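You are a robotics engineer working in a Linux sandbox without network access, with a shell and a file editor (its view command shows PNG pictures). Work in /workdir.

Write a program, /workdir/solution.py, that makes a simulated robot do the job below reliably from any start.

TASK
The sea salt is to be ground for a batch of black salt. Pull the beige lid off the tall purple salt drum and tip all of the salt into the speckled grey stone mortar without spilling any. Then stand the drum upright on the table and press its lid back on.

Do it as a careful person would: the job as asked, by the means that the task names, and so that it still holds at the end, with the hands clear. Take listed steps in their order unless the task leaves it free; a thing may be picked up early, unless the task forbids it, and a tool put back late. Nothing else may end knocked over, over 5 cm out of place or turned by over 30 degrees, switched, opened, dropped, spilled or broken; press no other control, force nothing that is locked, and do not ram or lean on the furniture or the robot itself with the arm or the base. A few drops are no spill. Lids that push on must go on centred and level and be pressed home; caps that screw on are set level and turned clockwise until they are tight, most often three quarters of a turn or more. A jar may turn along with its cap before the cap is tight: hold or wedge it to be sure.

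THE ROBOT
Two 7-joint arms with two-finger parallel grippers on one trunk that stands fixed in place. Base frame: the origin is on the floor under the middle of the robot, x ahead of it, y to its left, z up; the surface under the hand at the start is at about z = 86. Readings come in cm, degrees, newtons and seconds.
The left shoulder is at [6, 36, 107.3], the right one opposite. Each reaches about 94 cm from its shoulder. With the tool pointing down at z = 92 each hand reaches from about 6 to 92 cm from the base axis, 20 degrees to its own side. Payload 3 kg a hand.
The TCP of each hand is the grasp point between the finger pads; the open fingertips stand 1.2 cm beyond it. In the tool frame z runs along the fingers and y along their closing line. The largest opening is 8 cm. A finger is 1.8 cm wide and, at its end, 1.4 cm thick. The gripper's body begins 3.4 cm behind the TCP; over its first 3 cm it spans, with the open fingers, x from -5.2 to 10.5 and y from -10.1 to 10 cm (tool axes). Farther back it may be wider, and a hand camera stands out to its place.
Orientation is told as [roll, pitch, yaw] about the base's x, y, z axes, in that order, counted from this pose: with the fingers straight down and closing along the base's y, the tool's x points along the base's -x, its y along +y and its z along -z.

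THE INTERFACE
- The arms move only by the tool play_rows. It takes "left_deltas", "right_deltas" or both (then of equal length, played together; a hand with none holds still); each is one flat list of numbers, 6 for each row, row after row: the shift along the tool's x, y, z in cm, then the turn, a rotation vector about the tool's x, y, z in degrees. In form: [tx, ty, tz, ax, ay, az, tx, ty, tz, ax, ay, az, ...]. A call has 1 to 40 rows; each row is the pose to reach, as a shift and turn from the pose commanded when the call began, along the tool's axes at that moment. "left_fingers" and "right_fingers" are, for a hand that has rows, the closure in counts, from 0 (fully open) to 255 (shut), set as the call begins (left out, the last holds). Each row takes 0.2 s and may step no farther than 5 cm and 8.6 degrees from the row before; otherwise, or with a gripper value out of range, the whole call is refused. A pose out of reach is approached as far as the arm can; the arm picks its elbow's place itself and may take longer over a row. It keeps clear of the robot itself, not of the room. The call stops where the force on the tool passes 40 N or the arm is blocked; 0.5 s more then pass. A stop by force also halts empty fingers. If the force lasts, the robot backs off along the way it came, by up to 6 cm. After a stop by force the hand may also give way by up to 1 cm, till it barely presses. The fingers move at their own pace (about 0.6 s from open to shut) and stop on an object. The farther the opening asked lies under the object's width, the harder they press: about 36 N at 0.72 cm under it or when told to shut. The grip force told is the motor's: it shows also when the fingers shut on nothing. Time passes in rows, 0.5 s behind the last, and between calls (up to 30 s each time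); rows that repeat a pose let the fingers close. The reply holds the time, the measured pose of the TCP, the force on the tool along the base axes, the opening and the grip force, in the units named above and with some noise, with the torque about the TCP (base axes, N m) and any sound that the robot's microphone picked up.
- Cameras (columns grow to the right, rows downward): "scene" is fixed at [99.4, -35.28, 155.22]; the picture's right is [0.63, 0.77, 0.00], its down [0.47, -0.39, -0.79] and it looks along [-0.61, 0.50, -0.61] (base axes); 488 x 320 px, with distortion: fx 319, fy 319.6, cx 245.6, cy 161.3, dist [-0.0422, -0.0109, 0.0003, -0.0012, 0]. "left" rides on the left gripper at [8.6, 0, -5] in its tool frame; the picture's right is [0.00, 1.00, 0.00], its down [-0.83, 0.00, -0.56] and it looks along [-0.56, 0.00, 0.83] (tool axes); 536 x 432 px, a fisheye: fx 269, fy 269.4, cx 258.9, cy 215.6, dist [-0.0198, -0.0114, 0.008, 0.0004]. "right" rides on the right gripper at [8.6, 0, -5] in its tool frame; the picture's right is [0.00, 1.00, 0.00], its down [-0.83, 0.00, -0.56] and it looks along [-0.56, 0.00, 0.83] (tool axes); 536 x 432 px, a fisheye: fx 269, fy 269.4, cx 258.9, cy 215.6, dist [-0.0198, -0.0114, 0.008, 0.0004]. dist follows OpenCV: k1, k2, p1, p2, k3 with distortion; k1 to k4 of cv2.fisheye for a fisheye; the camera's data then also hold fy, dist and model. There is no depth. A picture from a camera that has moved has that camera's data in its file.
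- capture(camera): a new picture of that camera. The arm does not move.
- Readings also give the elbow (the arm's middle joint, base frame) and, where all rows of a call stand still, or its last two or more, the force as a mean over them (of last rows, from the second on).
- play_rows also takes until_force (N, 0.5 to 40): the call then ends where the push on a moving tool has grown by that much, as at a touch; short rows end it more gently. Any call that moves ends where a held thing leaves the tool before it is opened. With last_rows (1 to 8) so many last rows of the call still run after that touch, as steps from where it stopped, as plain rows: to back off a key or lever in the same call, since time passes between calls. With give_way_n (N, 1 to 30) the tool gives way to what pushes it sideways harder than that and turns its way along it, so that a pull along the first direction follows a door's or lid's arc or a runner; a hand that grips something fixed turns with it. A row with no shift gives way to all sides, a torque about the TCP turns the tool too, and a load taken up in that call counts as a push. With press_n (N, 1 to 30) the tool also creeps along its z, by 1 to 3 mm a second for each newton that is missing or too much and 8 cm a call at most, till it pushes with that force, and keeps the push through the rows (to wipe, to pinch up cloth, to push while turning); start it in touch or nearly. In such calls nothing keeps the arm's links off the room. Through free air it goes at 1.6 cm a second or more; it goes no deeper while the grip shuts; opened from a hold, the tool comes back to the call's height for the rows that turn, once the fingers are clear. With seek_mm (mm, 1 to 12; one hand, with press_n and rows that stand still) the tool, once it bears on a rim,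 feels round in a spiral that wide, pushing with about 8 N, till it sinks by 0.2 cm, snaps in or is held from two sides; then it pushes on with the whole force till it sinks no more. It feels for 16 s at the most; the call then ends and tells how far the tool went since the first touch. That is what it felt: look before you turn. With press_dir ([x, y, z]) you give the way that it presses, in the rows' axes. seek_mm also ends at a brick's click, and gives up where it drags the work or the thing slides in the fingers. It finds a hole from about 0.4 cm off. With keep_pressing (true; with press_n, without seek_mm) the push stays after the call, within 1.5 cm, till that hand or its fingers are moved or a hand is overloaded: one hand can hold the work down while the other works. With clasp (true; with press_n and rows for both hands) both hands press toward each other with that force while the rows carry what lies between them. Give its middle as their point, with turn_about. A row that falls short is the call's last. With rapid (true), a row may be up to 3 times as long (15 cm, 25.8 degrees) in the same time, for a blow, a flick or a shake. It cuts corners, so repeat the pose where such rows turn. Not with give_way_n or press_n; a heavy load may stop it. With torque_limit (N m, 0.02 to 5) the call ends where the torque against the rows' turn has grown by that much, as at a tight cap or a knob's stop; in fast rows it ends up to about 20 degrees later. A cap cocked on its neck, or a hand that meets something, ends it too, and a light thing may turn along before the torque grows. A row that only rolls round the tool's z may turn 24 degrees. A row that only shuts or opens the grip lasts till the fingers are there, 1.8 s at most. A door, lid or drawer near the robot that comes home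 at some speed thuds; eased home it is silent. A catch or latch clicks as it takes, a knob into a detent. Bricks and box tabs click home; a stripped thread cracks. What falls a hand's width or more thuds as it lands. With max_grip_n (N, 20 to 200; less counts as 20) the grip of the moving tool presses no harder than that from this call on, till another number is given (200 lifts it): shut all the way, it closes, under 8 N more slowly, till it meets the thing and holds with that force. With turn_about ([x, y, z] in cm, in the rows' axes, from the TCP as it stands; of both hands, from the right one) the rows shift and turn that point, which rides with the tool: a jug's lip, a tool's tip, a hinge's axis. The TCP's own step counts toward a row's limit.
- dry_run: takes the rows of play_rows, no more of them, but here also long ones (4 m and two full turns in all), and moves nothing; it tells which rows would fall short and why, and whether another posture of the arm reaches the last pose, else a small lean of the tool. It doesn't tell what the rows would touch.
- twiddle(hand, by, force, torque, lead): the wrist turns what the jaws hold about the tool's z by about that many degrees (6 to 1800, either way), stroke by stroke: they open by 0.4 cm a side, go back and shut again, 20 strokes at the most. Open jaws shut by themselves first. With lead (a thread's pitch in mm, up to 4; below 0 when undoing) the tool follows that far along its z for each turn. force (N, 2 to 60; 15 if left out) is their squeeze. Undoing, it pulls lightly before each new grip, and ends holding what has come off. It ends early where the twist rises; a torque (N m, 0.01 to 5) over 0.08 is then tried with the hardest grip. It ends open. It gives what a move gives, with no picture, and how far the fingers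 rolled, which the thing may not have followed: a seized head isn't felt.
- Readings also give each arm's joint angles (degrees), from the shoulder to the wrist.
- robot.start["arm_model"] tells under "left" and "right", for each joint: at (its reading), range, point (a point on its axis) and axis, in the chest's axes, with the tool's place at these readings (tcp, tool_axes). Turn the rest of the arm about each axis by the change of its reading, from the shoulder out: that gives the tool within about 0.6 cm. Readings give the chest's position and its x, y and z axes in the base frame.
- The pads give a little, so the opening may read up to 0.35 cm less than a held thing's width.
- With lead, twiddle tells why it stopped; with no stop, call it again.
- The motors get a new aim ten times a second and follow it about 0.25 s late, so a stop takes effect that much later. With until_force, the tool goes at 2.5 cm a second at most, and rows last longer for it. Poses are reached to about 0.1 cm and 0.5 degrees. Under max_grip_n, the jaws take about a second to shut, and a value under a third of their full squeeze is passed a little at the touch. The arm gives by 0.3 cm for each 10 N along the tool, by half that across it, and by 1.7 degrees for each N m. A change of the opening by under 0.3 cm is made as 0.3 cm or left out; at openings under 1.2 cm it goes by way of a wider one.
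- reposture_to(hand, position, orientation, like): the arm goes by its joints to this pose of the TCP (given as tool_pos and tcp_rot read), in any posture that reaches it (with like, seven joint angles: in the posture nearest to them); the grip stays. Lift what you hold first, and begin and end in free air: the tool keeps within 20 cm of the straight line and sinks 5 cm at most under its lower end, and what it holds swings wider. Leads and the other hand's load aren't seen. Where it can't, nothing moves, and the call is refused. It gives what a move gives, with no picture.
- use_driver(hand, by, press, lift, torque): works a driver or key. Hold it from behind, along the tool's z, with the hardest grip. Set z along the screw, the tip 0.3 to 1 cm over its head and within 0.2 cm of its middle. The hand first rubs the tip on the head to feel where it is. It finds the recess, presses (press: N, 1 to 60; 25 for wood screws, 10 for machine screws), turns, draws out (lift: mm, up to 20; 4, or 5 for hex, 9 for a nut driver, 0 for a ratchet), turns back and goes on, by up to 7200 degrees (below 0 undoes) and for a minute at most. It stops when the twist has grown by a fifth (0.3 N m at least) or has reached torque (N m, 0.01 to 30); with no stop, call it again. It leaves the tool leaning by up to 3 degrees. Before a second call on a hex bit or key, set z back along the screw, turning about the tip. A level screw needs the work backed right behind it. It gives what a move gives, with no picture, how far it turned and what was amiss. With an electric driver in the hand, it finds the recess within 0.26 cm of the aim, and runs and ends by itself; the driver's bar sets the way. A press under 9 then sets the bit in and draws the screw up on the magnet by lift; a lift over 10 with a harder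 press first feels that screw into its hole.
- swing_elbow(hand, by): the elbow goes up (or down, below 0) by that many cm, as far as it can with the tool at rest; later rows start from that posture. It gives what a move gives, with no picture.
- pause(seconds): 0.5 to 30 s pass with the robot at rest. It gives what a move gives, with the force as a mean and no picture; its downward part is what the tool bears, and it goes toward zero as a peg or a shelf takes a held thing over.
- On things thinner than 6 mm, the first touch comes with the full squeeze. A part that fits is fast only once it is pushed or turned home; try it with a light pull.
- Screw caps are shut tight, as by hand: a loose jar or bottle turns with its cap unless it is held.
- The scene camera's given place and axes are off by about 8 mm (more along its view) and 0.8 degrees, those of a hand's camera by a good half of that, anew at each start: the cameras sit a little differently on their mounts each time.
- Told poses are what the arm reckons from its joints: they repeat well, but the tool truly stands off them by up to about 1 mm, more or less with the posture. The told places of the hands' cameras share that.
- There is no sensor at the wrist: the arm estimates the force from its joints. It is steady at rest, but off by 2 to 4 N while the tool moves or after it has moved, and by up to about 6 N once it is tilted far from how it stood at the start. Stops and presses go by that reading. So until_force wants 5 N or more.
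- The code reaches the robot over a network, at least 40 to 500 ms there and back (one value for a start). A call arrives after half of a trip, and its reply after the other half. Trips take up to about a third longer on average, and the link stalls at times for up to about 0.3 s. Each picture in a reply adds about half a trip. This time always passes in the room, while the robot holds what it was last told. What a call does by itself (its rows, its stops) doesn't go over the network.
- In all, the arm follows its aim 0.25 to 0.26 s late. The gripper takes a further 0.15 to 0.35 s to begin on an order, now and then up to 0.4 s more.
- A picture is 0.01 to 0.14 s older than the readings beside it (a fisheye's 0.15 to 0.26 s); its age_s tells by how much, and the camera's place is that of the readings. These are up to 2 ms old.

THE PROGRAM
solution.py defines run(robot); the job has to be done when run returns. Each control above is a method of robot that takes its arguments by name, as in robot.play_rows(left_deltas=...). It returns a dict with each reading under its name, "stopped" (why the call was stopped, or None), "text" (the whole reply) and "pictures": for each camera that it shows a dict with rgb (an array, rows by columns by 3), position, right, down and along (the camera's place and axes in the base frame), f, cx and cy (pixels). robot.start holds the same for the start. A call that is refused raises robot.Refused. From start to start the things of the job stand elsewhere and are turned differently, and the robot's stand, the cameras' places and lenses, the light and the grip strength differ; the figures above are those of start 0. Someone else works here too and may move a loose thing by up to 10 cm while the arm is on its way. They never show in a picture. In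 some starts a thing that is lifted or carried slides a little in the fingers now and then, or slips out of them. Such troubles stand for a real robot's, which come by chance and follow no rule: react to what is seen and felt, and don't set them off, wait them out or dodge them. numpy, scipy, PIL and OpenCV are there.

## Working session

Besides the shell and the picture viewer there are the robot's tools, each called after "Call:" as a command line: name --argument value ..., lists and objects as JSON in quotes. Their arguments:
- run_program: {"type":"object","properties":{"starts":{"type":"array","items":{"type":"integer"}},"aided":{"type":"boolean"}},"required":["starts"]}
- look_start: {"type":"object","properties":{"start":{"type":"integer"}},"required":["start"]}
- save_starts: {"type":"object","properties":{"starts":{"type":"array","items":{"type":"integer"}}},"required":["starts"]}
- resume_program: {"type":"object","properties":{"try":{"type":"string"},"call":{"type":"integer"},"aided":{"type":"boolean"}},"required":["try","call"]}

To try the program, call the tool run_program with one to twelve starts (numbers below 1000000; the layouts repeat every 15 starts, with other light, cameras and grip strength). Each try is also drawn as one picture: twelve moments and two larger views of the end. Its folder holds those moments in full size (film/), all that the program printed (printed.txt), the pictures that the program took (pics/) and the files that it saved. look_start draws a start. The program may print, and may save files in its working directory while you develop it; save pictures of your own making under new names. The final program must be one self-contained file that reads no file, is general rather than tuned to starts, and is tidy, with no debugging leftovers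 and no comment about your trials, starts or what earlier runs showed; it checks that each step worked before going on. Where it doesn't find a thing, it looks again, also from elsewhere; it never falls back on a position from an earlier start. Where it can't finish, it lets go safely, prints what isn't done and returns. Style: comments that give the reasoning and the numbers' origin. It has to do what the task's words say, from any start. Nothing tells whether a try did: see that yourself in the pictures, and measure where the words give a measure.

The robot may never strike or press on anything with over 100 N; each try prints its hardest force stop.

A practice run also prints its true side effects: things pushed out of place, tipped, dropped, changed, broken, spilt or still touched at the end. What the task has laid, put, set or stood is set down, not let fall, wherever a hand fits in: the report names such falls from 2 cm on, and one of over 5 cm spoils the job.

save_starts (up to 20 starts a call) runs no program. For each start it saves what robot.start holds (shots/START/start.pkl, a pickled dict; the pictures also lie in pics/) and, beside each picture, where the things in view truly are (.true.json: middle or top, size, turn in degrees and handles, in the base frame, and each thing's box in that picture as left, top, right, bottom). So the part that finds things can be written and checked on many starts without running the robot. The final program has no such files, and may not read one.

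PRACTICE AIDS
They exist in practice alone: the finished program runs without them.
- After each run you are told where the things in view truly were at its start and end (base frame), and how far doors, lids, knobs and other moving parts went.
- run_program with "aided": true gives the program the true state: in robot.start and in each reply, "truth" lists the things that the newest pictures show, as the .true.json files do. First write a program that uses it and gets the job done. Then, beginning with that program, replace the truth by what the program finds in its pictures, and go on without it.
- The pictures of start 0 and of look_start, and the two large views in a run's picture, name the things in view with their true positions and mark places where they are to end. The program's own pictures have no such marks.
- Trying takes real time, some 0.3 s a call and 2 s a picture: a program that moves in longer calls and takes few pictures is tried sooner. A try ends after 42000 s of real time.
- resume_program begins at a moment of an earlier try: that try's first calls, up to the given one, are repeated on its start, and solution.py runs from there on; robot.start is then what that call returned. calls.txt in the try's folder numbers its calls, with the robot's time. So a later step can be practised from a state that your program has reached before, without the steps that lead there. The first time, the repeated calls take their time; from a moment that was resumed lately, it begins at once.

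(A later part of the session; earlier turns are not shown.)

View /workdir/v.png

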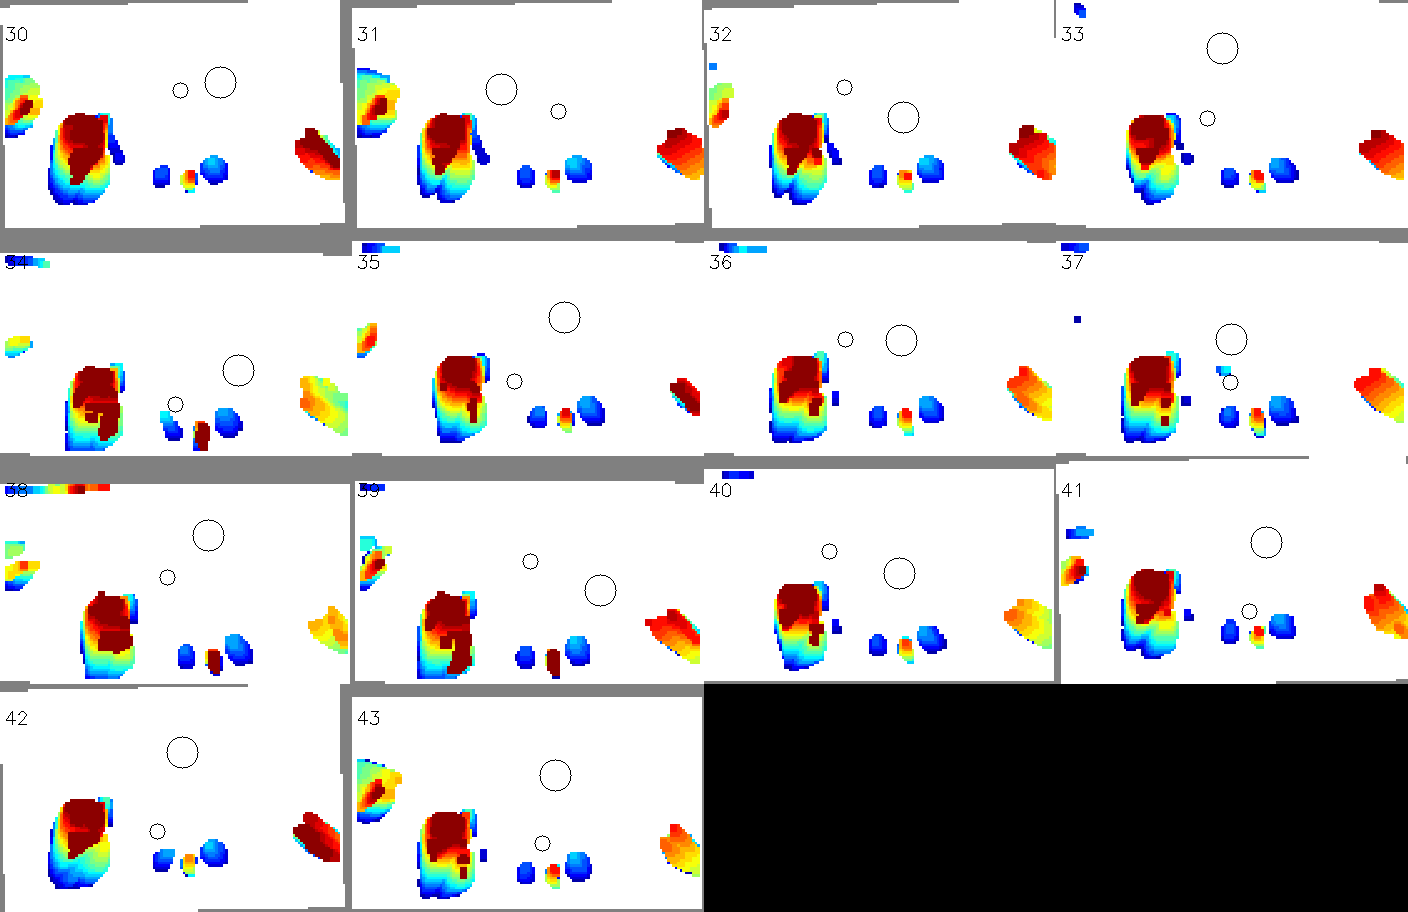

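```bash
cd /workdir && wc -l src/* && cat src/p1_head* src/p2_arm* src/p3_plan*
```

```text
   13 src/dev_e5.py
   88 src/dev_job1.py
   51 src/dev_log.py
  113 src/p1_head.py
  223 src/p2_arm.py
  265 src/p3_plan.py
  119 src/p4a_view.py
   74 src/p4b_fit.py
  131 src/p4c_find.py
   52 src/p4d_hand.py
   82 src/p5_robot.py
  361 src/p6_job.py
 1572 total
"""Pull the lid off the salt drum, tip the salt into the mortar, and shut the drum again.

The left hand holds the drum from the side and pours; the right hand takes the lid from
the opposite side and keeps it until it goes back on.  Every move near the table is first
tried on a model of the arm, against a map of the table made from this start's pictures.
Lengths are in cm, angles in degrees, forces in N, all in the base frame unless said.
"""
import warnings
from collections import namedtuple

import cv2
import numpy as np
from scipy import ndimage
from scipy.optimize import least_squares
from scipy.spatial.transform import Rotation

# Sizes of the things of the job, as measured on them.
TABLE_Z = 86.0
DRUM_RADIUS, DRUM_HEIGHT = 3.23, 13.6
MOUTH_RADIUS = 3.05
LID_RADIUS = 3.42
LID_EDGE = (3.35, 13.25)   # the lid's lower edge when it is home: radius, height over the drum's foot
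GOLD_RING = (12.65, 12.88)     # printed on the wall, between these heights
LID_MIDDLE = 13.6          # of the lid's rim, over the drum's foot, when it is home
LID_TOP = 13.9
MORTAR_RADIUS, MORTAR_HEIGHT = 6.7, 9.0
MORTAR_PROFILE = ((0, 4.3), (2.5, 5.3), (3.7, 6), (5, 6.4), (6.5, 6.6), (8, 6.7), (8.7, 6.5), (9, 6.2))   # height, radius

UP = np.array([0.0, 0.0, 1.0])
OPEN, SHUT = 0, 255


class Trouble(Exception):
    """The job can't go on; the message says why."""


# ---------------------------------------------------------------------------- poses

# A place p and axes R (as columns); both may carry leading axes for many poses at once.
Pose = namedtuple("Pose", "p R")
TOOL_AT_REST = np.diag([-1.0, 1.0, -1.0])   # the tool's axes at roll = pitch = yaw = 0


def about_z(angle):
    c, s = np.cos(np.radians(angle)), np.sin(np.radians(angle))
    R = np.zeros(np.shape(angle) + (3, 3))
    R[..., 0, 0], R[..., 0, 1], R[..., 1, 0], R[..., 1, 1], R[..., 2, 2] = c, -s, s, c, 1
    return R


def about_y(angle):
    c, s = np.cos(np.radians(angle)), np.sin(np.radians(angle))
    R = np.zeros(np.shape(angle) + (3, 3))
    R[..., 0, 0], R[..., 0, 2], R[..., 2, 0], R[..., 2, 2], R[..., 1, 1] = c, s, -s, c, 1
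    return R


def inverse(R):
    return np.swapaxes(R, -1, -2)


def turned(R, v):
    return (R @ np.asarray(v, float)[..., None])[..., 0]


def to_turn(R):
    """Rotation vector, in degrees."""
    return Rotation.from_matrix(R).as_rotvec(degrees=True)


def from_turn(turn):
    return Rotation.from_rotvec(turn, degrees=True).as_matrix()


def aim(heading, dip=0.0):
    """Tool axes with the fingers along a heading, dipped below level, and the camera on top."""
    return about_z(heading) @ about_y(np.asarray(dip) + 90.0) @ about_z(180.0)


def heading_of(R):
    """The heading that aim() was given: the closing line stays level, so it tells."""
    return np.degrees(np.arctan2(R[..., 0, 1], -R[..., 1, 1]))


def level(heading):
    return about_z(heading)[..., 0]


def on_table(xy, height=0.0):
    xy = np.asarray(xy, float)[..., :2]
    return np.concatenate([xy, np.zeros_like(xy[..., :1])], -1) + np.multiply.outer(TABLE_Z + np.asarray(height), UP)


def shifted(pose, by):
    return Pose(pose.p + by, pose.R)


def pick(pose, index):
    return Pose(pose.p[index], pose.R[index])


def way(*corners, step=3.0, turn=6.0):
    """Poses along straight legs from the first corner (left out) to the last."""
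    poses = []
    for a, b in zip(corners, corners[1:]):
        rotation = to_turn(b.R @ inverse(a.R))
        count = max(1, int(np.ceil(max(np.linalg.norm(b.p - a.p, axis=-1).max() / step,
                                       np.linalg.norm(rotation, axis=-1).max() / turn))))
        poses += [Pose(a.p + (b.p - a.p) * share, from_turn(rotation * share) @ a.R)
                  for share in np.arange(1, count + 1) / count]
    return poses


# ---------------------------------------------------------------------------- the arms

# The right arm, with the link lengths and ranges of robot.start["arm_model"].  The left
# arm at the same joint readings is its mirror image.
SHOULDER = np.array([6.0, -36.0, 107.3])
UPPER_ARM = np.array([8.25, 0.0, 31.6])
FOREARM = np.array([-8.25, 0.0, 38.4])
WRIST_TO_TCP = np.array([-8.8, 0.0, 20.7])
JOINT_LOW = np.array([-164.0, -99, -164, 6, -164, -33, -209])
JOINT_HIGH = np.array([164.0, 99, 164, 174, 164, 179, 119])
STRETCHED = np.degrees(np.arctan2(8.25, 31.6) + np.arctan2(8.25, 38.4))   # elbow, at full reach
MIRROR = np.array([1.0, -1.0, 1.0])

# Balls that cover the arm: joint (from 0), place in that joint's frame, radius.  The hand's
# follow the outline given for the gripper; the others are fitted to pictures of the arm.
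BALLS = np.array(
    [(1, 0, 0, 12, 6.5), (2, 0, 0, 20, 6.5), (2, 4, 0, 26, 6.5),                      # upper arm
     (3, 0, 0, 0, 6.5), (3, 0, 5, 0, 5.7), (3, 0, -5, 0, 5.7),                        # elbow
     (3, -8.25, 0, 8, 6), (3, -8.25, 0, 14, 5.8), (4, 0, 0, -21, 5.7),                # forearm
     (4, 0, 4.5, -16, 4.6), (4, 0, 7.5, -11, 3.8), (4, 0, 8.5, -6, 4),
     (4, 0, 8.2, 0, 5), (4, 0, 3, 0, 5), (4, 0, -0.8, 0, 5), (5, -4, 0, -1, 4.6),     # wrist
     (5, -8.8, 0, -4, 4.7), (5, -8.8, 0, 1, 4.7), (5, -8.8, 0, 5.5, 4.7),
     (6, 0, 0, -13, 4.5), (6, 0, -5, -12.3, 3.6), (6, 0, -7.5, -12.3, 2.8),           # flange
     (6, 0, 7, -11.5, 1.8),
     (6, -4, 0, -6.7, 2.2), (6, 9.3, 0, -6.5, 1.9), (6, 6, 0, -8.3, 1)]               # cameras
    + [(6, 0, y, -5.5, 2.4) for y in np.linspace(-8, 8, 7)]                           # gripper
    + [(6, 0, y, -8.3, 3.1) for y in np.linspace(-7.4, 7.4, 6)]
    + [(6, 0, y, z, 1.5) for y, z in ((4.7, 0), (-4.7, 0), (5.6, -2), (-5.6, -2))])   # fingers
BALL_RADII = BALLS[:, 4]


def as_right(hand, pose):
    """Mirrors a pose of the left hand into one of the right hand, and back."""
    return Pose(pose.p * MIRROR, pose.R * np.outer(MIRROR, MIRROR)) if hand == "left" else pose


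def joint_frames(q):
    """Origins and axes of the right arm's seven joints; the last origin is the TCP."""
    q = np.asarray(q, float)
    axes = [about_z(q[..., 0])]
    for k in range(1, 7):
        axes.append(axes[-1] @ (about_y if k % 2 else about_z)(q[..., k]))
    elbow = SHOULDER + axes[2] @ UPPER_ARM
    wrist = elbow + axes[3] @ FOREARM
    shoulder = np.broadcast_to(SHOULDER, elbow.shape)
    origins = [shoulder, shoulder, shoulder, elbow, wrist, wrist, wrist + axes[5] @ WRIST_TO_TCP]
    return np.stack(origins, -2), np.stack(axes, -3)


def tool_pose(hand, q):
    origins, axes = joint_frames(q)
    return as_right(hand, Pose(origins[..., 6, :], axes[..., 6, :, :]))


def arm_balls(hand, q):
    origins, axes = joint_frames(q)
    joint = BALLS[:, 0].astype(int)
    centres = origins[..., joint, :] + turned(axes[..., joint, :, :], BALLS[:, 1:4])
    return centres * MIRROR if hand == "left" else centres


def arm_as_obstacle(hand, q, with_lid=False):
    """Rows of centre and radius."""
    balls = np.c_[arm_balls(hand, q), BALL_RADII]
    return np.vstack([balls, np.r_[tool_pose(hand, q).p, LID_RADIUS + 1.0]]) if with_lid else balls


def joint_room(q):
    """Degrees left to the nearest joint limit, or to an all but stretched elbow."""
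    return np.minimum(np.minimum(q - JOINT_LOW, JOINT_HIGH - q).min(-1), q[..., 3] - STRETCHED)


def postures(hand, pose, spacing=4.0):
    """All postures that reach a pose, with the last joint sampled at this spacing."""
    pose = as_right(hand, pose)
    q7 = np.arange(JOINT_LOW[6] + spacing / 2, JOINT_HIGH[6], spacing)
    R6 = pose.R @ about_z(-q7)
    wrist = pose.p - SHOULDER - R6 @ WRIST_TO_TCP
    # The wrist's distance fixes the elbow; its direction, seen from the forearm and from
    # the hand, fixes joints 5 and 6; the shoulder makes up the rest.
    a, b = np.linalg.norm(UPPER_ARM), np.linalg.norm(FOREARM)
    bend = ((wrist ** 2).sum(-1) - a * a - b * b) / (2 * a * b)
    q4 = np.degrees(np.arccos(np.clip(bend, -1, 1))) + STRETCHED
    from_arm, from_hand = about_y(-q4) @ UPPER_ARM + FOREARM, turned(inverse(R6), wrist)
    sine = -from_hand[:, 1] / from_arm[:, 0]
    exists = (np.abs(bend) < 1) & (np.abs(sine) <= 1)
    roll = np.degrees(np.arcsin(np.clip(sine, -1, 1)))
    found = []
    for q5 in (roll, (360 - roll) % 360 - 180):
        q6 = np.degrees(np.arctan2(from_arm[:, 0] * np.cos(np.radians(q5)), from_arm[:, 2])
                        - np.arctan2(from_hand[:, 0], from_hand[:, 2]))
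        q6 = (q6 + 100) % 360 - 100
        R3 = R6 @ about_y(-q6) @ about_z(-q5) @ about_y(-q4)
        for sign in (1, -1):
            q1 = np.degrees(np.arctan2(sign * R3[:, 1, 2], sign * R3[:, 0, 2]))
            q2 = sign * np.degrees(np.arccos(np.clip(R3[:, 2, 2], -1, 1)))
            q3 = np.degrees(np.arctan2(sign * R3[:, 2, 1], -sign * R3[:, 2, 0]))
            found.append(np.c_[q1, q2, q3, q4, q5, q6, q7][exists])
    found = np.vstack(found)
    # Postures with the shoulder or the upper arm turned backwards are long to get into.
    return found[(joint_room(found) > 0) & (np.abs(found[:, 0]) < 100) & (np.abs(found[:, 2]) < 110)]


def follow(hand, q, poses):
    """The postures that play_rows goes through: it takes the least joint motion each time.

    q holds one first posture for each candidate.  Gives the postures (candidate, pose,
    joint) and, for each candidate, the least tool motion that a joint motion gives on the
    way (m or rad for each rad): near a singularity, or out of reach, that goes to 0.
    """
    q, path, ease = np.array(q, float), [], np.ones(len(q))
    for pose in poses:
        goal = as_right(hand, pose)
        for share in (0.5, 1.0, 1.0):
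            origins, axes = joint_frames(q)
            spin = np.stack([axes[:, k, :, 1 if k % 2 else 2] for k in range(7)], 1)
            jacobian_t = np.concatenate([np.cross(spin, origins[:, 6:] - origins) / 100, spin], -1)
            error = np.concatenate([(goal.p - origins[:, 6]) / 100,
                                    np.radians(to_turn(goal.R @ inverse(axes[:, 6])))], -1)
            damped = inverse(jacobian_t) @ jacobian_t + 1e-6 * np.eye(6)
            q = q + share * np.degrees((jacobian_t @ np.linalg.solve(damped, error[..., None]))[..., 0])
        ease = np.minimum(ease, np.sqrt(np.linalg.eigvalsh(damped)[:, 0])) * (np.linalg.norm(error, axis=-1) < 0.02)
        path.append(q)
    return np.stack(path, 1), ease


# ---------------------------------------------------------------------------- clearance

# The part of the room that is mapped, in cells of 1 cm: all that the hands can get near.
MAP_X, MAP_Y, MAP_Z = np.arange(25.0, 116), np.arange(-60.0, 81), TABLE_Z + np.arange(0.0, 45)


class Room:
    """Distances to the table, the mapped clutter, upright cylinders and the other arm."""

    def __init__(self, clutter, cylinders=(), balls=()):
        self.clutter, self.cylinders, self.balls = clutter, tuple(cylinders), balls

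    def with_drum(self, xy):
        return Room(self.clutter, self.cylinders + ((xy, LID_RADIUS, LID_TOP),), self.balls)

    def with_arm(self, hand, q, with_lid=False):
        return Room(self.clutter, self.cylinders, arm_as_obstacle(hand, q, with_lid))

    def gap(self, centres, radii, table=True):
        """Least clearance of balls; their last axis is taken together."""
        cell = np.moveaxis(centres - [MAP_X[0], MAP_Y[0], MAP_Z[0]], -1, 0)
        gap = ndimage.map_coordinates(self.clutter, cell, order=1, mode="constant", cval=50.0)
        if table:
            gap = np.minimum(gap, centres[..., 2] - TABLE_Z)
        for xy, radius, height in self.cylinders:
            beside = np.linalg.norm(centres[..., :2] - xy, axis=-1) - radius
            above = centres[..., 2] - TABLE_Z - height
            gap = np.minimum(gap, np.hypot(np.maximum(beside, 0), np.maximum(above, 0))
                             + np.minimum(np.maximum(beside, above), 0))
        squares = (centres ** 2).sum(-1)
        for ball in self.balls:
            gap = np.minimum(gap, np.sqrt(np.abs(squares - 2 * centres @ ball[:3] + ball[:3] @ ball[:3])) - ball[3])
        return (gap - radii).min(-1)


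def drum_outline(grip):
    """Points on the drum's foot, waist and mouth, in the frame of the hand that has it."""
    ring = DRUM_RADIUS * level(np.arange(0, 360, 30))
    points = np.vstack([ring + UP * height for height in np.linspace(0, DRUM_HEIGHT, 5)])
    return grip.p + points @ grip.R.T


# A move is acceptable from the least figures on, and no better beyond the ample ones.
# 0.7 cm is over twice the error of a place seen from near by, and the balls are generous.
LEAST_GAP, AMPLE_GAP = 0.7, 1.8
LEAST_JOINT_ROOM, AMPLE_JOINT_ROOM = 5.0, 20.0
LEAST_EASE, AMPLE_EASE = 0.03, 0.11       # 0.2 at best; near a singularity the elbow's way can't be foretold


def rate(hand, q, poses, room, load=None):
    """Merit (0 to 1, or -inf) of going through poses from each posture, and the last postures.

    load holds points on a held thing, in the tool's frame, for all or for each candidate.
    """
    path, ease = follow(hand, q, poses)
    joints = joint_room(path).min(1)
    sound = (ease > LEAST_EASE) & (joints > LEAST_JOINT_ROOM)
    gap = np.zeros(len(path))
    for part in np.array_split(np.flatnonzero(sound), 1 + sound.sum() // 200):
        if len(part):
            gap[part] = room.gap(arm_balls(hand, path[part]), BALL_RADII).min(1)
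        if len(part) and load is not None:
            tool = tool_pose(hand, path[part])
            held = np.broadcast_to(load, (len(path),) + load.shape[-2:])[part, None]
            points = tool.p[:, :, None] + held @ inverse(tool.R)
            gap[part] = np.minimum(gap[part], room.gap(points, 0.0, table=False).min(1))
    merit = (np.minimum(gap / AMPLE_GAP, 1) * np.interp(joints, (0, AMPLE_JOINT_ROOM), (0.5, 1))
             * np.minimum(ease / AMPLE_EASE, 1))
    return np.where(sound & (gap > LEAST_GAP), merit, -np.inf), path[:, -1]


# Detours half way along a swing.  Leaning the shoulder back mostly raises the hand over
# what is in between; where it doesn't, one of many scattered ones will.
DETOURS = (np.outer((0, -12, -24, -40), (0, 1, 0, 0, 0, 0, 0)), np.random.default_rng(0).normal(0, 18, (80, 7)))


def plan_swing(hand, start, goal, room):
    """Postures by which the arm gets to another one in free air, or None."""
    share, found = np.linspace(0, 1, 21)[:, None, None], None
    for detours in DETOURS:
        half_way = (start + goal) / 2 + detours
        ways = np.concatenate([start + (half_way - start) * share, half_way + (goal - half_way) * share[1:]])
        gaps = room.gap(arm_balls(hand, ways), BALL_RADII)
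        # The ends are as tight as they are; between them 5 cm are wanted, as the way is less sure.
        merit = np.minimum(np.minimum(gaps[4:-4].min(0), gaps.min(0) + 2), 5.0) - 0.01 * np.abs(detours).max(1)
        merit[(gaps[1:].min(0) < min(LEAST_GAP, gaps[0, 0])) | (joint_room(half_way) < LEAST_JOINT_ROOM)] = -np.inf
        best = np.argmax(merit)
        if merit[best] > (-np.inf if found is None else found[0]):
            found = merit[best], [start, half_way[best], goal] if detours[best].any() else [start, goal]
        if merit[best] > 2.5:
            break
    if found is None:
        return None
    # In legs of 40 degrees at most, the arm can't stray far from the way that was checked.
    return [q for a, b in zip(found[1], found[1][1:]) for q in np.linspace(a, b, int(np.abs(b - a).max() // 40) + 2)[1:]]


# ---------------------------------------------------------------------------- planning

def grip_of(dip, height, depth):
    """The drum's foot and axes in the frame of a hand that has it at this dip and height.

    depth is how far the drum's axis lies beyond the TCP.
    """
    R = aim(0.0, dip)
    return Pose(R.T @ (depth * R[:, 2] - height * UP), R.T)


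def holding(grip, foot, axes):
    """The tool pose that puts the held drum's foot there, with these axes."""
    R = axes @ inverse(grip.R)
    return Pose(foot - turned(R, grip.p), R)


# The pads reach from 0.55 behind the TCP to 1.15 beyond it, and the palm is 3.4 behind it.
# With the axis 0.25 beyond the TCP the drum is amid the pads and 0.35 clear of the palm; a dip
# brings the palm's edge nearer, so it is slight.  At 8 cm the wrist clears the table by 3.
SIDE_GRIPS = [grip_of(0, 8.0, 0.25), grip_of(0, 9.3, 0.25), grip_of(8, 8.0, 0.5), grip_of(8, 9.3, 0.5)]
# Grips at the top, as deep as the palm allows: only to fetch the drum out of a tight place.
TOP_GRIPS = [grip_of(90, 11.4, 0.3), grip_of(70, 11.8, 0.3), grip_of(50, 13.3, 0.3), grip_of(30, 13.3, 0.3)]
STAND_OFF = 3.0        # from here the open fingers pass the lid with over 1 cm to either side
HOVER_UP, HOVER_BACK = 13.0, 5.0      # from there: the hand is above the lid and sees the whole drum
CARRY_LIFTS = (2.0, MORTAR_HEIGHT + 2.5)     # just off the table, or over the mortar

LID_DIP = 55.0         # the lid hand leans away from the other hand's camera, and its own looks down
LID_PULL = 3.0         # the two arms give by about 1.8 cm before 25 N are reached
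LID_PEEK = 7.1         # back from the drum: the lid hand's camera is over its wall and sees all its bottom
LID_AWAY = 14.0        # from here on the drum can be lifted past the lid

POUR_LOOK, POUR_SLOW, POUR_END = 60.0, 85.0, 140.0    # tilts; salt lies at rest up to 25 degrees
LIP_OVER_RIM = 1.5
LIP_SHORT = 2.0        # of the mortar's middle: the grains fly on by about that much
LIP_SHORT_TO_LOOK = 8.0     # the drum hides nothing of the mortar from there


def grasp_corners(grasp):
    """Hover, stand-off and grasp pose."""
    near = shifted(grasp, -STAND_OFF * grasp.R[..., 2])
    return shifted(near, HOVER_UP * UP - HOVER_BACK * level(heading_of(grasp.R))), near, grasp


def lid_pose(xy, heading):
    """The right hand on the seated lid.  It faces the left hand, so both centre the drum alike."""
    R = aim(heading + 180.0, LID_DIP)
    # The pads' middle is 0.3 beyond the TCP.  The rim goes 0.45 over it, so it has room to slide down.
    return Pose(on_table(xy, LID_MIDDLE - 0.45) - 0.3 * R[..., 2], R)


LidCorners = namedtuple("LidCorners", "seated off peek away high")


def lid_corners(seated):
    """From the seated lid up, and back out of the other hand's way."""
    off = shifted(seated, LID_PULL * UP)
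    back = -level(heading_of(seated.R))
    return LidCorners(seated, off, shifted(off, LID_PEEK * back), shifted(off, LID_AWAY * back),
                      shifted(off, (LID_AWAY + 3.0) * back + 12.0 * UP))


def waiting_ways(corners):
    """Ways for the lid to where it can wait during the pour; the short and low ones first."""
    return [[corners.away], [corners.away, corners.high]] + [
        [corners.away, corners.high, shifted(corners.high, (x, y, 0.0))] for x, y in ((-4, -14), (-12, -24), (0, -28), (-6, -40))]


def lid_outline(R):
    """Points round the held lid, in the frame of the hand, whose axes are R."""
    return LID_RADIUS * level(np.arange(0, 360, 45)) @ R


def pour_pose(grip, mortar, heading, skew, tilt):
    """The left hand with the drum tipped toward heading + skew, all of it above the mortar's rim."""
    toward = level(heading + skew)
    tip = from_turn(np.cross(UP, toward) * tilt)
    height = MORTAR_HEIGHT + LIP_OVER_RIM + DRUM_HEIGHT * max(np.cos(np.radians(tilt)), 0.0)
    # The lip is in its place long before the salt can begin to run.
    short = np.interp(tilt, (POUR_LOOK, POUR_LOOK + 15), (LIP_SHORT_TO_LOOK, LIP_SHORT))
    lip = on_table(mortar, height) - short * toward
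    return holding(grip, lip - turned(tip, DRUM_HEIGHT * UP + DRUM_RADIUS * toward), tip @ about_z(heading))


def pour_way(tipping, first, last, spacing=5.0):
    """The poses from one tilt to another; tipping holds the other arguments of pour_pose()."""
    return [pour_pose(*tipping, tilt) for tilt in np.linspace(first, last, int(np.ceil(abs(last - first) / spacing)) + 1)]


def raised(tool, grip, height):
    """The tool's pose, moved up or down till the held drum's foot is that high over the table."""
    return shifted(tool, np.multiply.outer(TABLE_Z + height - (tool.p + turned(tool.R, grip.p))[..., 2], UP))


Pour = namedtuple("Pour", "merit which heading skew")


def plan_pour(q, grip, mortar, room):
    """The best pour from any of some postures that hold the drum upright.

    The drum tips away from the hand, which so stays above it and clear of the mortar.
    """
    which, heading, skew = (a.ravel() for a in np.meshgrid(
        np.arange(len(q)), np.arange(-130.0, -9, 12), (-45.0, -30.0, -15.0, 0.0)))
    now = tool_pose("left", q[which])
    tipped = pour_way((grip, mortar, heading, skew), 0.0, POUR_END)
    poses = way(now, raised(now, grip, CARRY_LIFTS[1]), tipped[0], step=4.0) + tipped[1:]
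    merit, _ = rate("left", q[which], poses, room, drum_outline(grip))
    best = np.argmax(merit - 1e-3 * np.abs(heading - heading_of(now.R)) - 1e-3 * np.abs(skew + 25))
    return Pour(merit[best], which[best], heading[best], skew[best])


def plan_wait(left, right, corners, grip, mortar, room, enough):
    """Where the lid is to wait so that there is a pour: the number of that way, and the pour."""
    best = (None, Pour(-np.inf, 0, 0.0, 0.0))
    for number, lid_way in enumerate(waiting_ways(corners)):
        poses = way(tool_pose("right", right), *lid_way, step=4.0)
        clear, ends = rate("right", right[None], poses, room, lid_outline(corners.seated.R))
        if clear[0] > 0:
            pour = plan_pour(left[None], grip, mortar, room.with_arm("right", ends[0], with_lid=True))
            best = max(best, (number, pour), key=lambda option: option[1].merit)
            if pour.merit >= enough:
                break
    return best


def plan_lid(xy, heading, room):
    """Merit of the right hand's way to the lid, and its postures on the lid and at the start of that way."""
    corners = lid_corners(lid_pose(xy, heading))
    q = postures("right", corners.seated, spacing=8.0)
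    if not len(q):
        return -np.inf, None, None
    merit, ends = rate("right", q, way(*corners, step=4.0), room)
    best = np.argmax(merit - 1e-3 * np.abs(ends[:, 2]))     # of equals, the one with the elbow on top
    return merit[best], q[best], ends[best]


# A place and a hold from which the drum can be opened, poured and shut, with the postures
# in which the two hands begin their ways to the drum and to its lid.
Station = namedtuple("Station", "xy heading grip left right")


def plan_station(xy, heading, mortar, room, enough):
    merit, on_lid, over_lid = plan_lid(xy, heading, room)
    if merit < enough:
        return None
    for grip in SIDE_GRIPS[:2]:
        corners = grasp_corners(holding(grip, on_table(xy), about_z(heading)))
        q = postures("left", corners[2], spacing=4.0)
        q = q[(q[:, 4] > 0) & (np.abs(q[:, 2]) < 80)]       # only this wrist can roll far enough to pour
        if not len(q):
            continue
        merit, hover = rate("left", q, way(*corners[::-1]), room)
        good = np.flatnonzero(merit >= max(enough, merit.max() - 0.15))
        if len(good):
            good = good[np.argsort(q[good, 2])][np.unique(np.linspace(0, len(good) - 1, 3).astype(int))]
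            pour = plan_pour(q[good], grip, mortar, room)
            k, lid = good[pour.which], lid_corners(lid_pose(xy, heading))
            if pour.merit >= enough and plan_wait(q[k], on_lid, lid, grip, mortar, room, enough)[1].merit >= enough:
                return Station(np.array(xy), heading, grip, hover[k], over_lid)
    return None


def work_places(drum, mortar, room, table):
    """Places and headings that have room for the left hand, the handiest first.

    Headings round -65 put the forearm along the closing line, so that its roll does the pour.
    """
    spots = np.array([drum] + [(x, y) for x in np.arange(46.0, 74, 3) for y in np.arange(-17.0, 35, 3)])
    spots = spots[(inside(table, spots) > 10) & (room.gap(on_table(spots, 3.0)[:, None], DRUM_RADIUS, table=False) > 2.0)]
    options = []
    for xy in spots:
        for heading in (-80.0, -65.0, -50.0):
            corners = grasp_corners(holding(SIDE_GRIPS[0], on_table(xy), about_z(heading)))
            q = postures("left", corners[2], spacing=12.0)
            q = q[(joint_room(q) > 15) & (q[:, 4] > 0)]
            if not len(q):
                continue
            balls = arm_balls("left", q[np.argmin(np.abs(q[:, 2]))])
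            gap = min(room.gap(balls + corner.p - corners[2].p, BALL_RADII, table=False) for corner in corners[1:])
            lid_way = xy + np.outer(np.linspace(0, LID_AWAY, 8), level(heading)[:2])
            over_mortar = max(MORTAR_RADIUS + 2 * LID_RADIUS - np.linalg.norm(lid_way - mortar, axis=1).min(), 0)
            # Room counts most, and a lid that isn't carried over the mortar; then short ways.
            carry = np.linalg.norm(xy - drum)
            cost = (8 * max(4.0 - gap, 0) + 3 * over_mortar + 0.3 * np.linalg.norm(xy - mortar) + 0.3 * carry
                    + 4 * (carry > 0) + 0.1 * abs(heading + 65) + 0.5 * max(xy[0] - 64, 0))
            if gap > 1.5:
                options.append((cost, xy, heading))
    return [option[1:] for option in sorted(options, key=lambda option: option[0])]


def plan_stations(drum, mortar, room, table, count=4):
    """A few stations, well apart; just one if the drum stands at the best already."""
    places, stations = work_places(drum, mortar, room, table), []
    for enough in (0.75, 0.4):
        tried = []
        for xy, heading in places:
            if (all(np.linalg.norm(xy - station.xy) > 7 for station in stations) and len(tried) < 20
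                    and all(np.linalg.norm(xy - old) > 4 or heading != old_heading for old, old_heading in tried)):
                tried.append((xy, heading))
                stations += filter(None, [plan_station(xy, heading, mortar, room, enough)])
                if len(stations) == count or stations and np.allclose(stations[0].xy, drum):
                    return stations
    return stations


def carry_corners(start, goal, lift):
    lift = np.multiply.outer(lift, UP)
    return start, shifted(start, lift), shifted(goal, lift), goal


def grasps(hand, grip_list, drum, room):
    """Ways to take the drum, best first: merits, grips, headings, and postures at it and over it."""
    style, heading, q = [], [], []
    for k, grip in enumerate(grip_list):
        for angle in np.arange(-180.0, 180, 5 if grip_list is SIDE_GRIPS else 15):
            found = postures(hand, holding(grip, on_table(drum), about_z(angle)), spacing=6.0)
            found = found[joint_room(found) > LEAST_JOINT_ROOM]
            if len(found):
                gap = np.minimum(room.gap(arm_balls(hand, found), BALL_RADII), AMPLE_GAP)
                order = np.argsort(-gap - 0.02 * np.minimum(joint_room(found), 30) + 0.002 * np.abs(found[:, 2]))
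                for i in order[gap[order] > LEAST_GAP][:6:2]:
                    style, heading, q = style + [k], heading + [angle], q + [found[i]]
    if not q:
        return []
    merit, hover = rate(hand, q, way(*grasp_corners(tool_pose(hand, np.array(q)))[::-1], step=2.0), room)
    # The grips are listed best first, and a heading like a station's saves a swing.
    liking = merit - 0.04 * np.array(style) - 1e-3 * np.abs(np.add(heading, 65))
    return [(merit[k], grip_list[style[k]], heading[k], q[k], hover[k]) for k in np.argsort(-liking) if merit[k] > 0]


Fetch = namedtuple("Fetch", "merit hand grip heading hover station last_heading lift")


def plan_carry(hand, grasp, stations, room):
    """The best way to take the drum, upright, from a grasp to a station, and to leave it there."""
    grasp_merit, grip, heading, q, hover = grasp
    spot, lift, swing = (a.ravel() for a in np.meshgrid(np.arange(len(stations)), CARRY_LIFTS, (-50.0, -25, 0, 25, 50)))
    goal = holding(grip, on_table([stations[k].xy for k in spot]), about_z(heading + swing))
    q = np.tile(q, (len(spot), 1))
    merit, ends = rate(hand, q, way(*carry_corners(tool_pose(hand, q), goal, lift), step=4.0), room, drum_outline(grip))
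    merit = np.minimum(np.minimum(merit, grasp_merit), rate(hand, ends, way(*grasp_corners(goal)[::-1]), room)[0])
    merit = merit - 0.02 * spot - 0.01 * lift - 2e-4 * np.abs(swing)      # a low carry is the safest
    k = np.argmax(merit)
    return Fetch(merit[k], hand, grip, heading, hover, stations[spot[k]], heading + swing[k], lift[k])


def plan_fetch(drum, stations, rooms, can_swing):
    """How to bring the drum to a station: with the left hand and from the side, if that has room."""
    best = None
    for hand in ("left", "right"):
        for grip_list in (SIDE_GRIPS, TOP_GRIPS):
            options = grasps(hand, grip_list, drum, rooms[hand])
            for grasp in options[:8] + options[8:60:4]:
                if (best is None or grasp[0] > best.merit) and can_swing(hand, grasp[4]):
                    fetch = plan_carry(hand, grasp, stations, rooms[hand])
                    if fetch.merit > (0 if best is None else best.merit):
                        best = fetch
                    if fetch.merit > 0.85:
                        return best
        if best is not None and best.merit > 0.3:
            break
    return best
```

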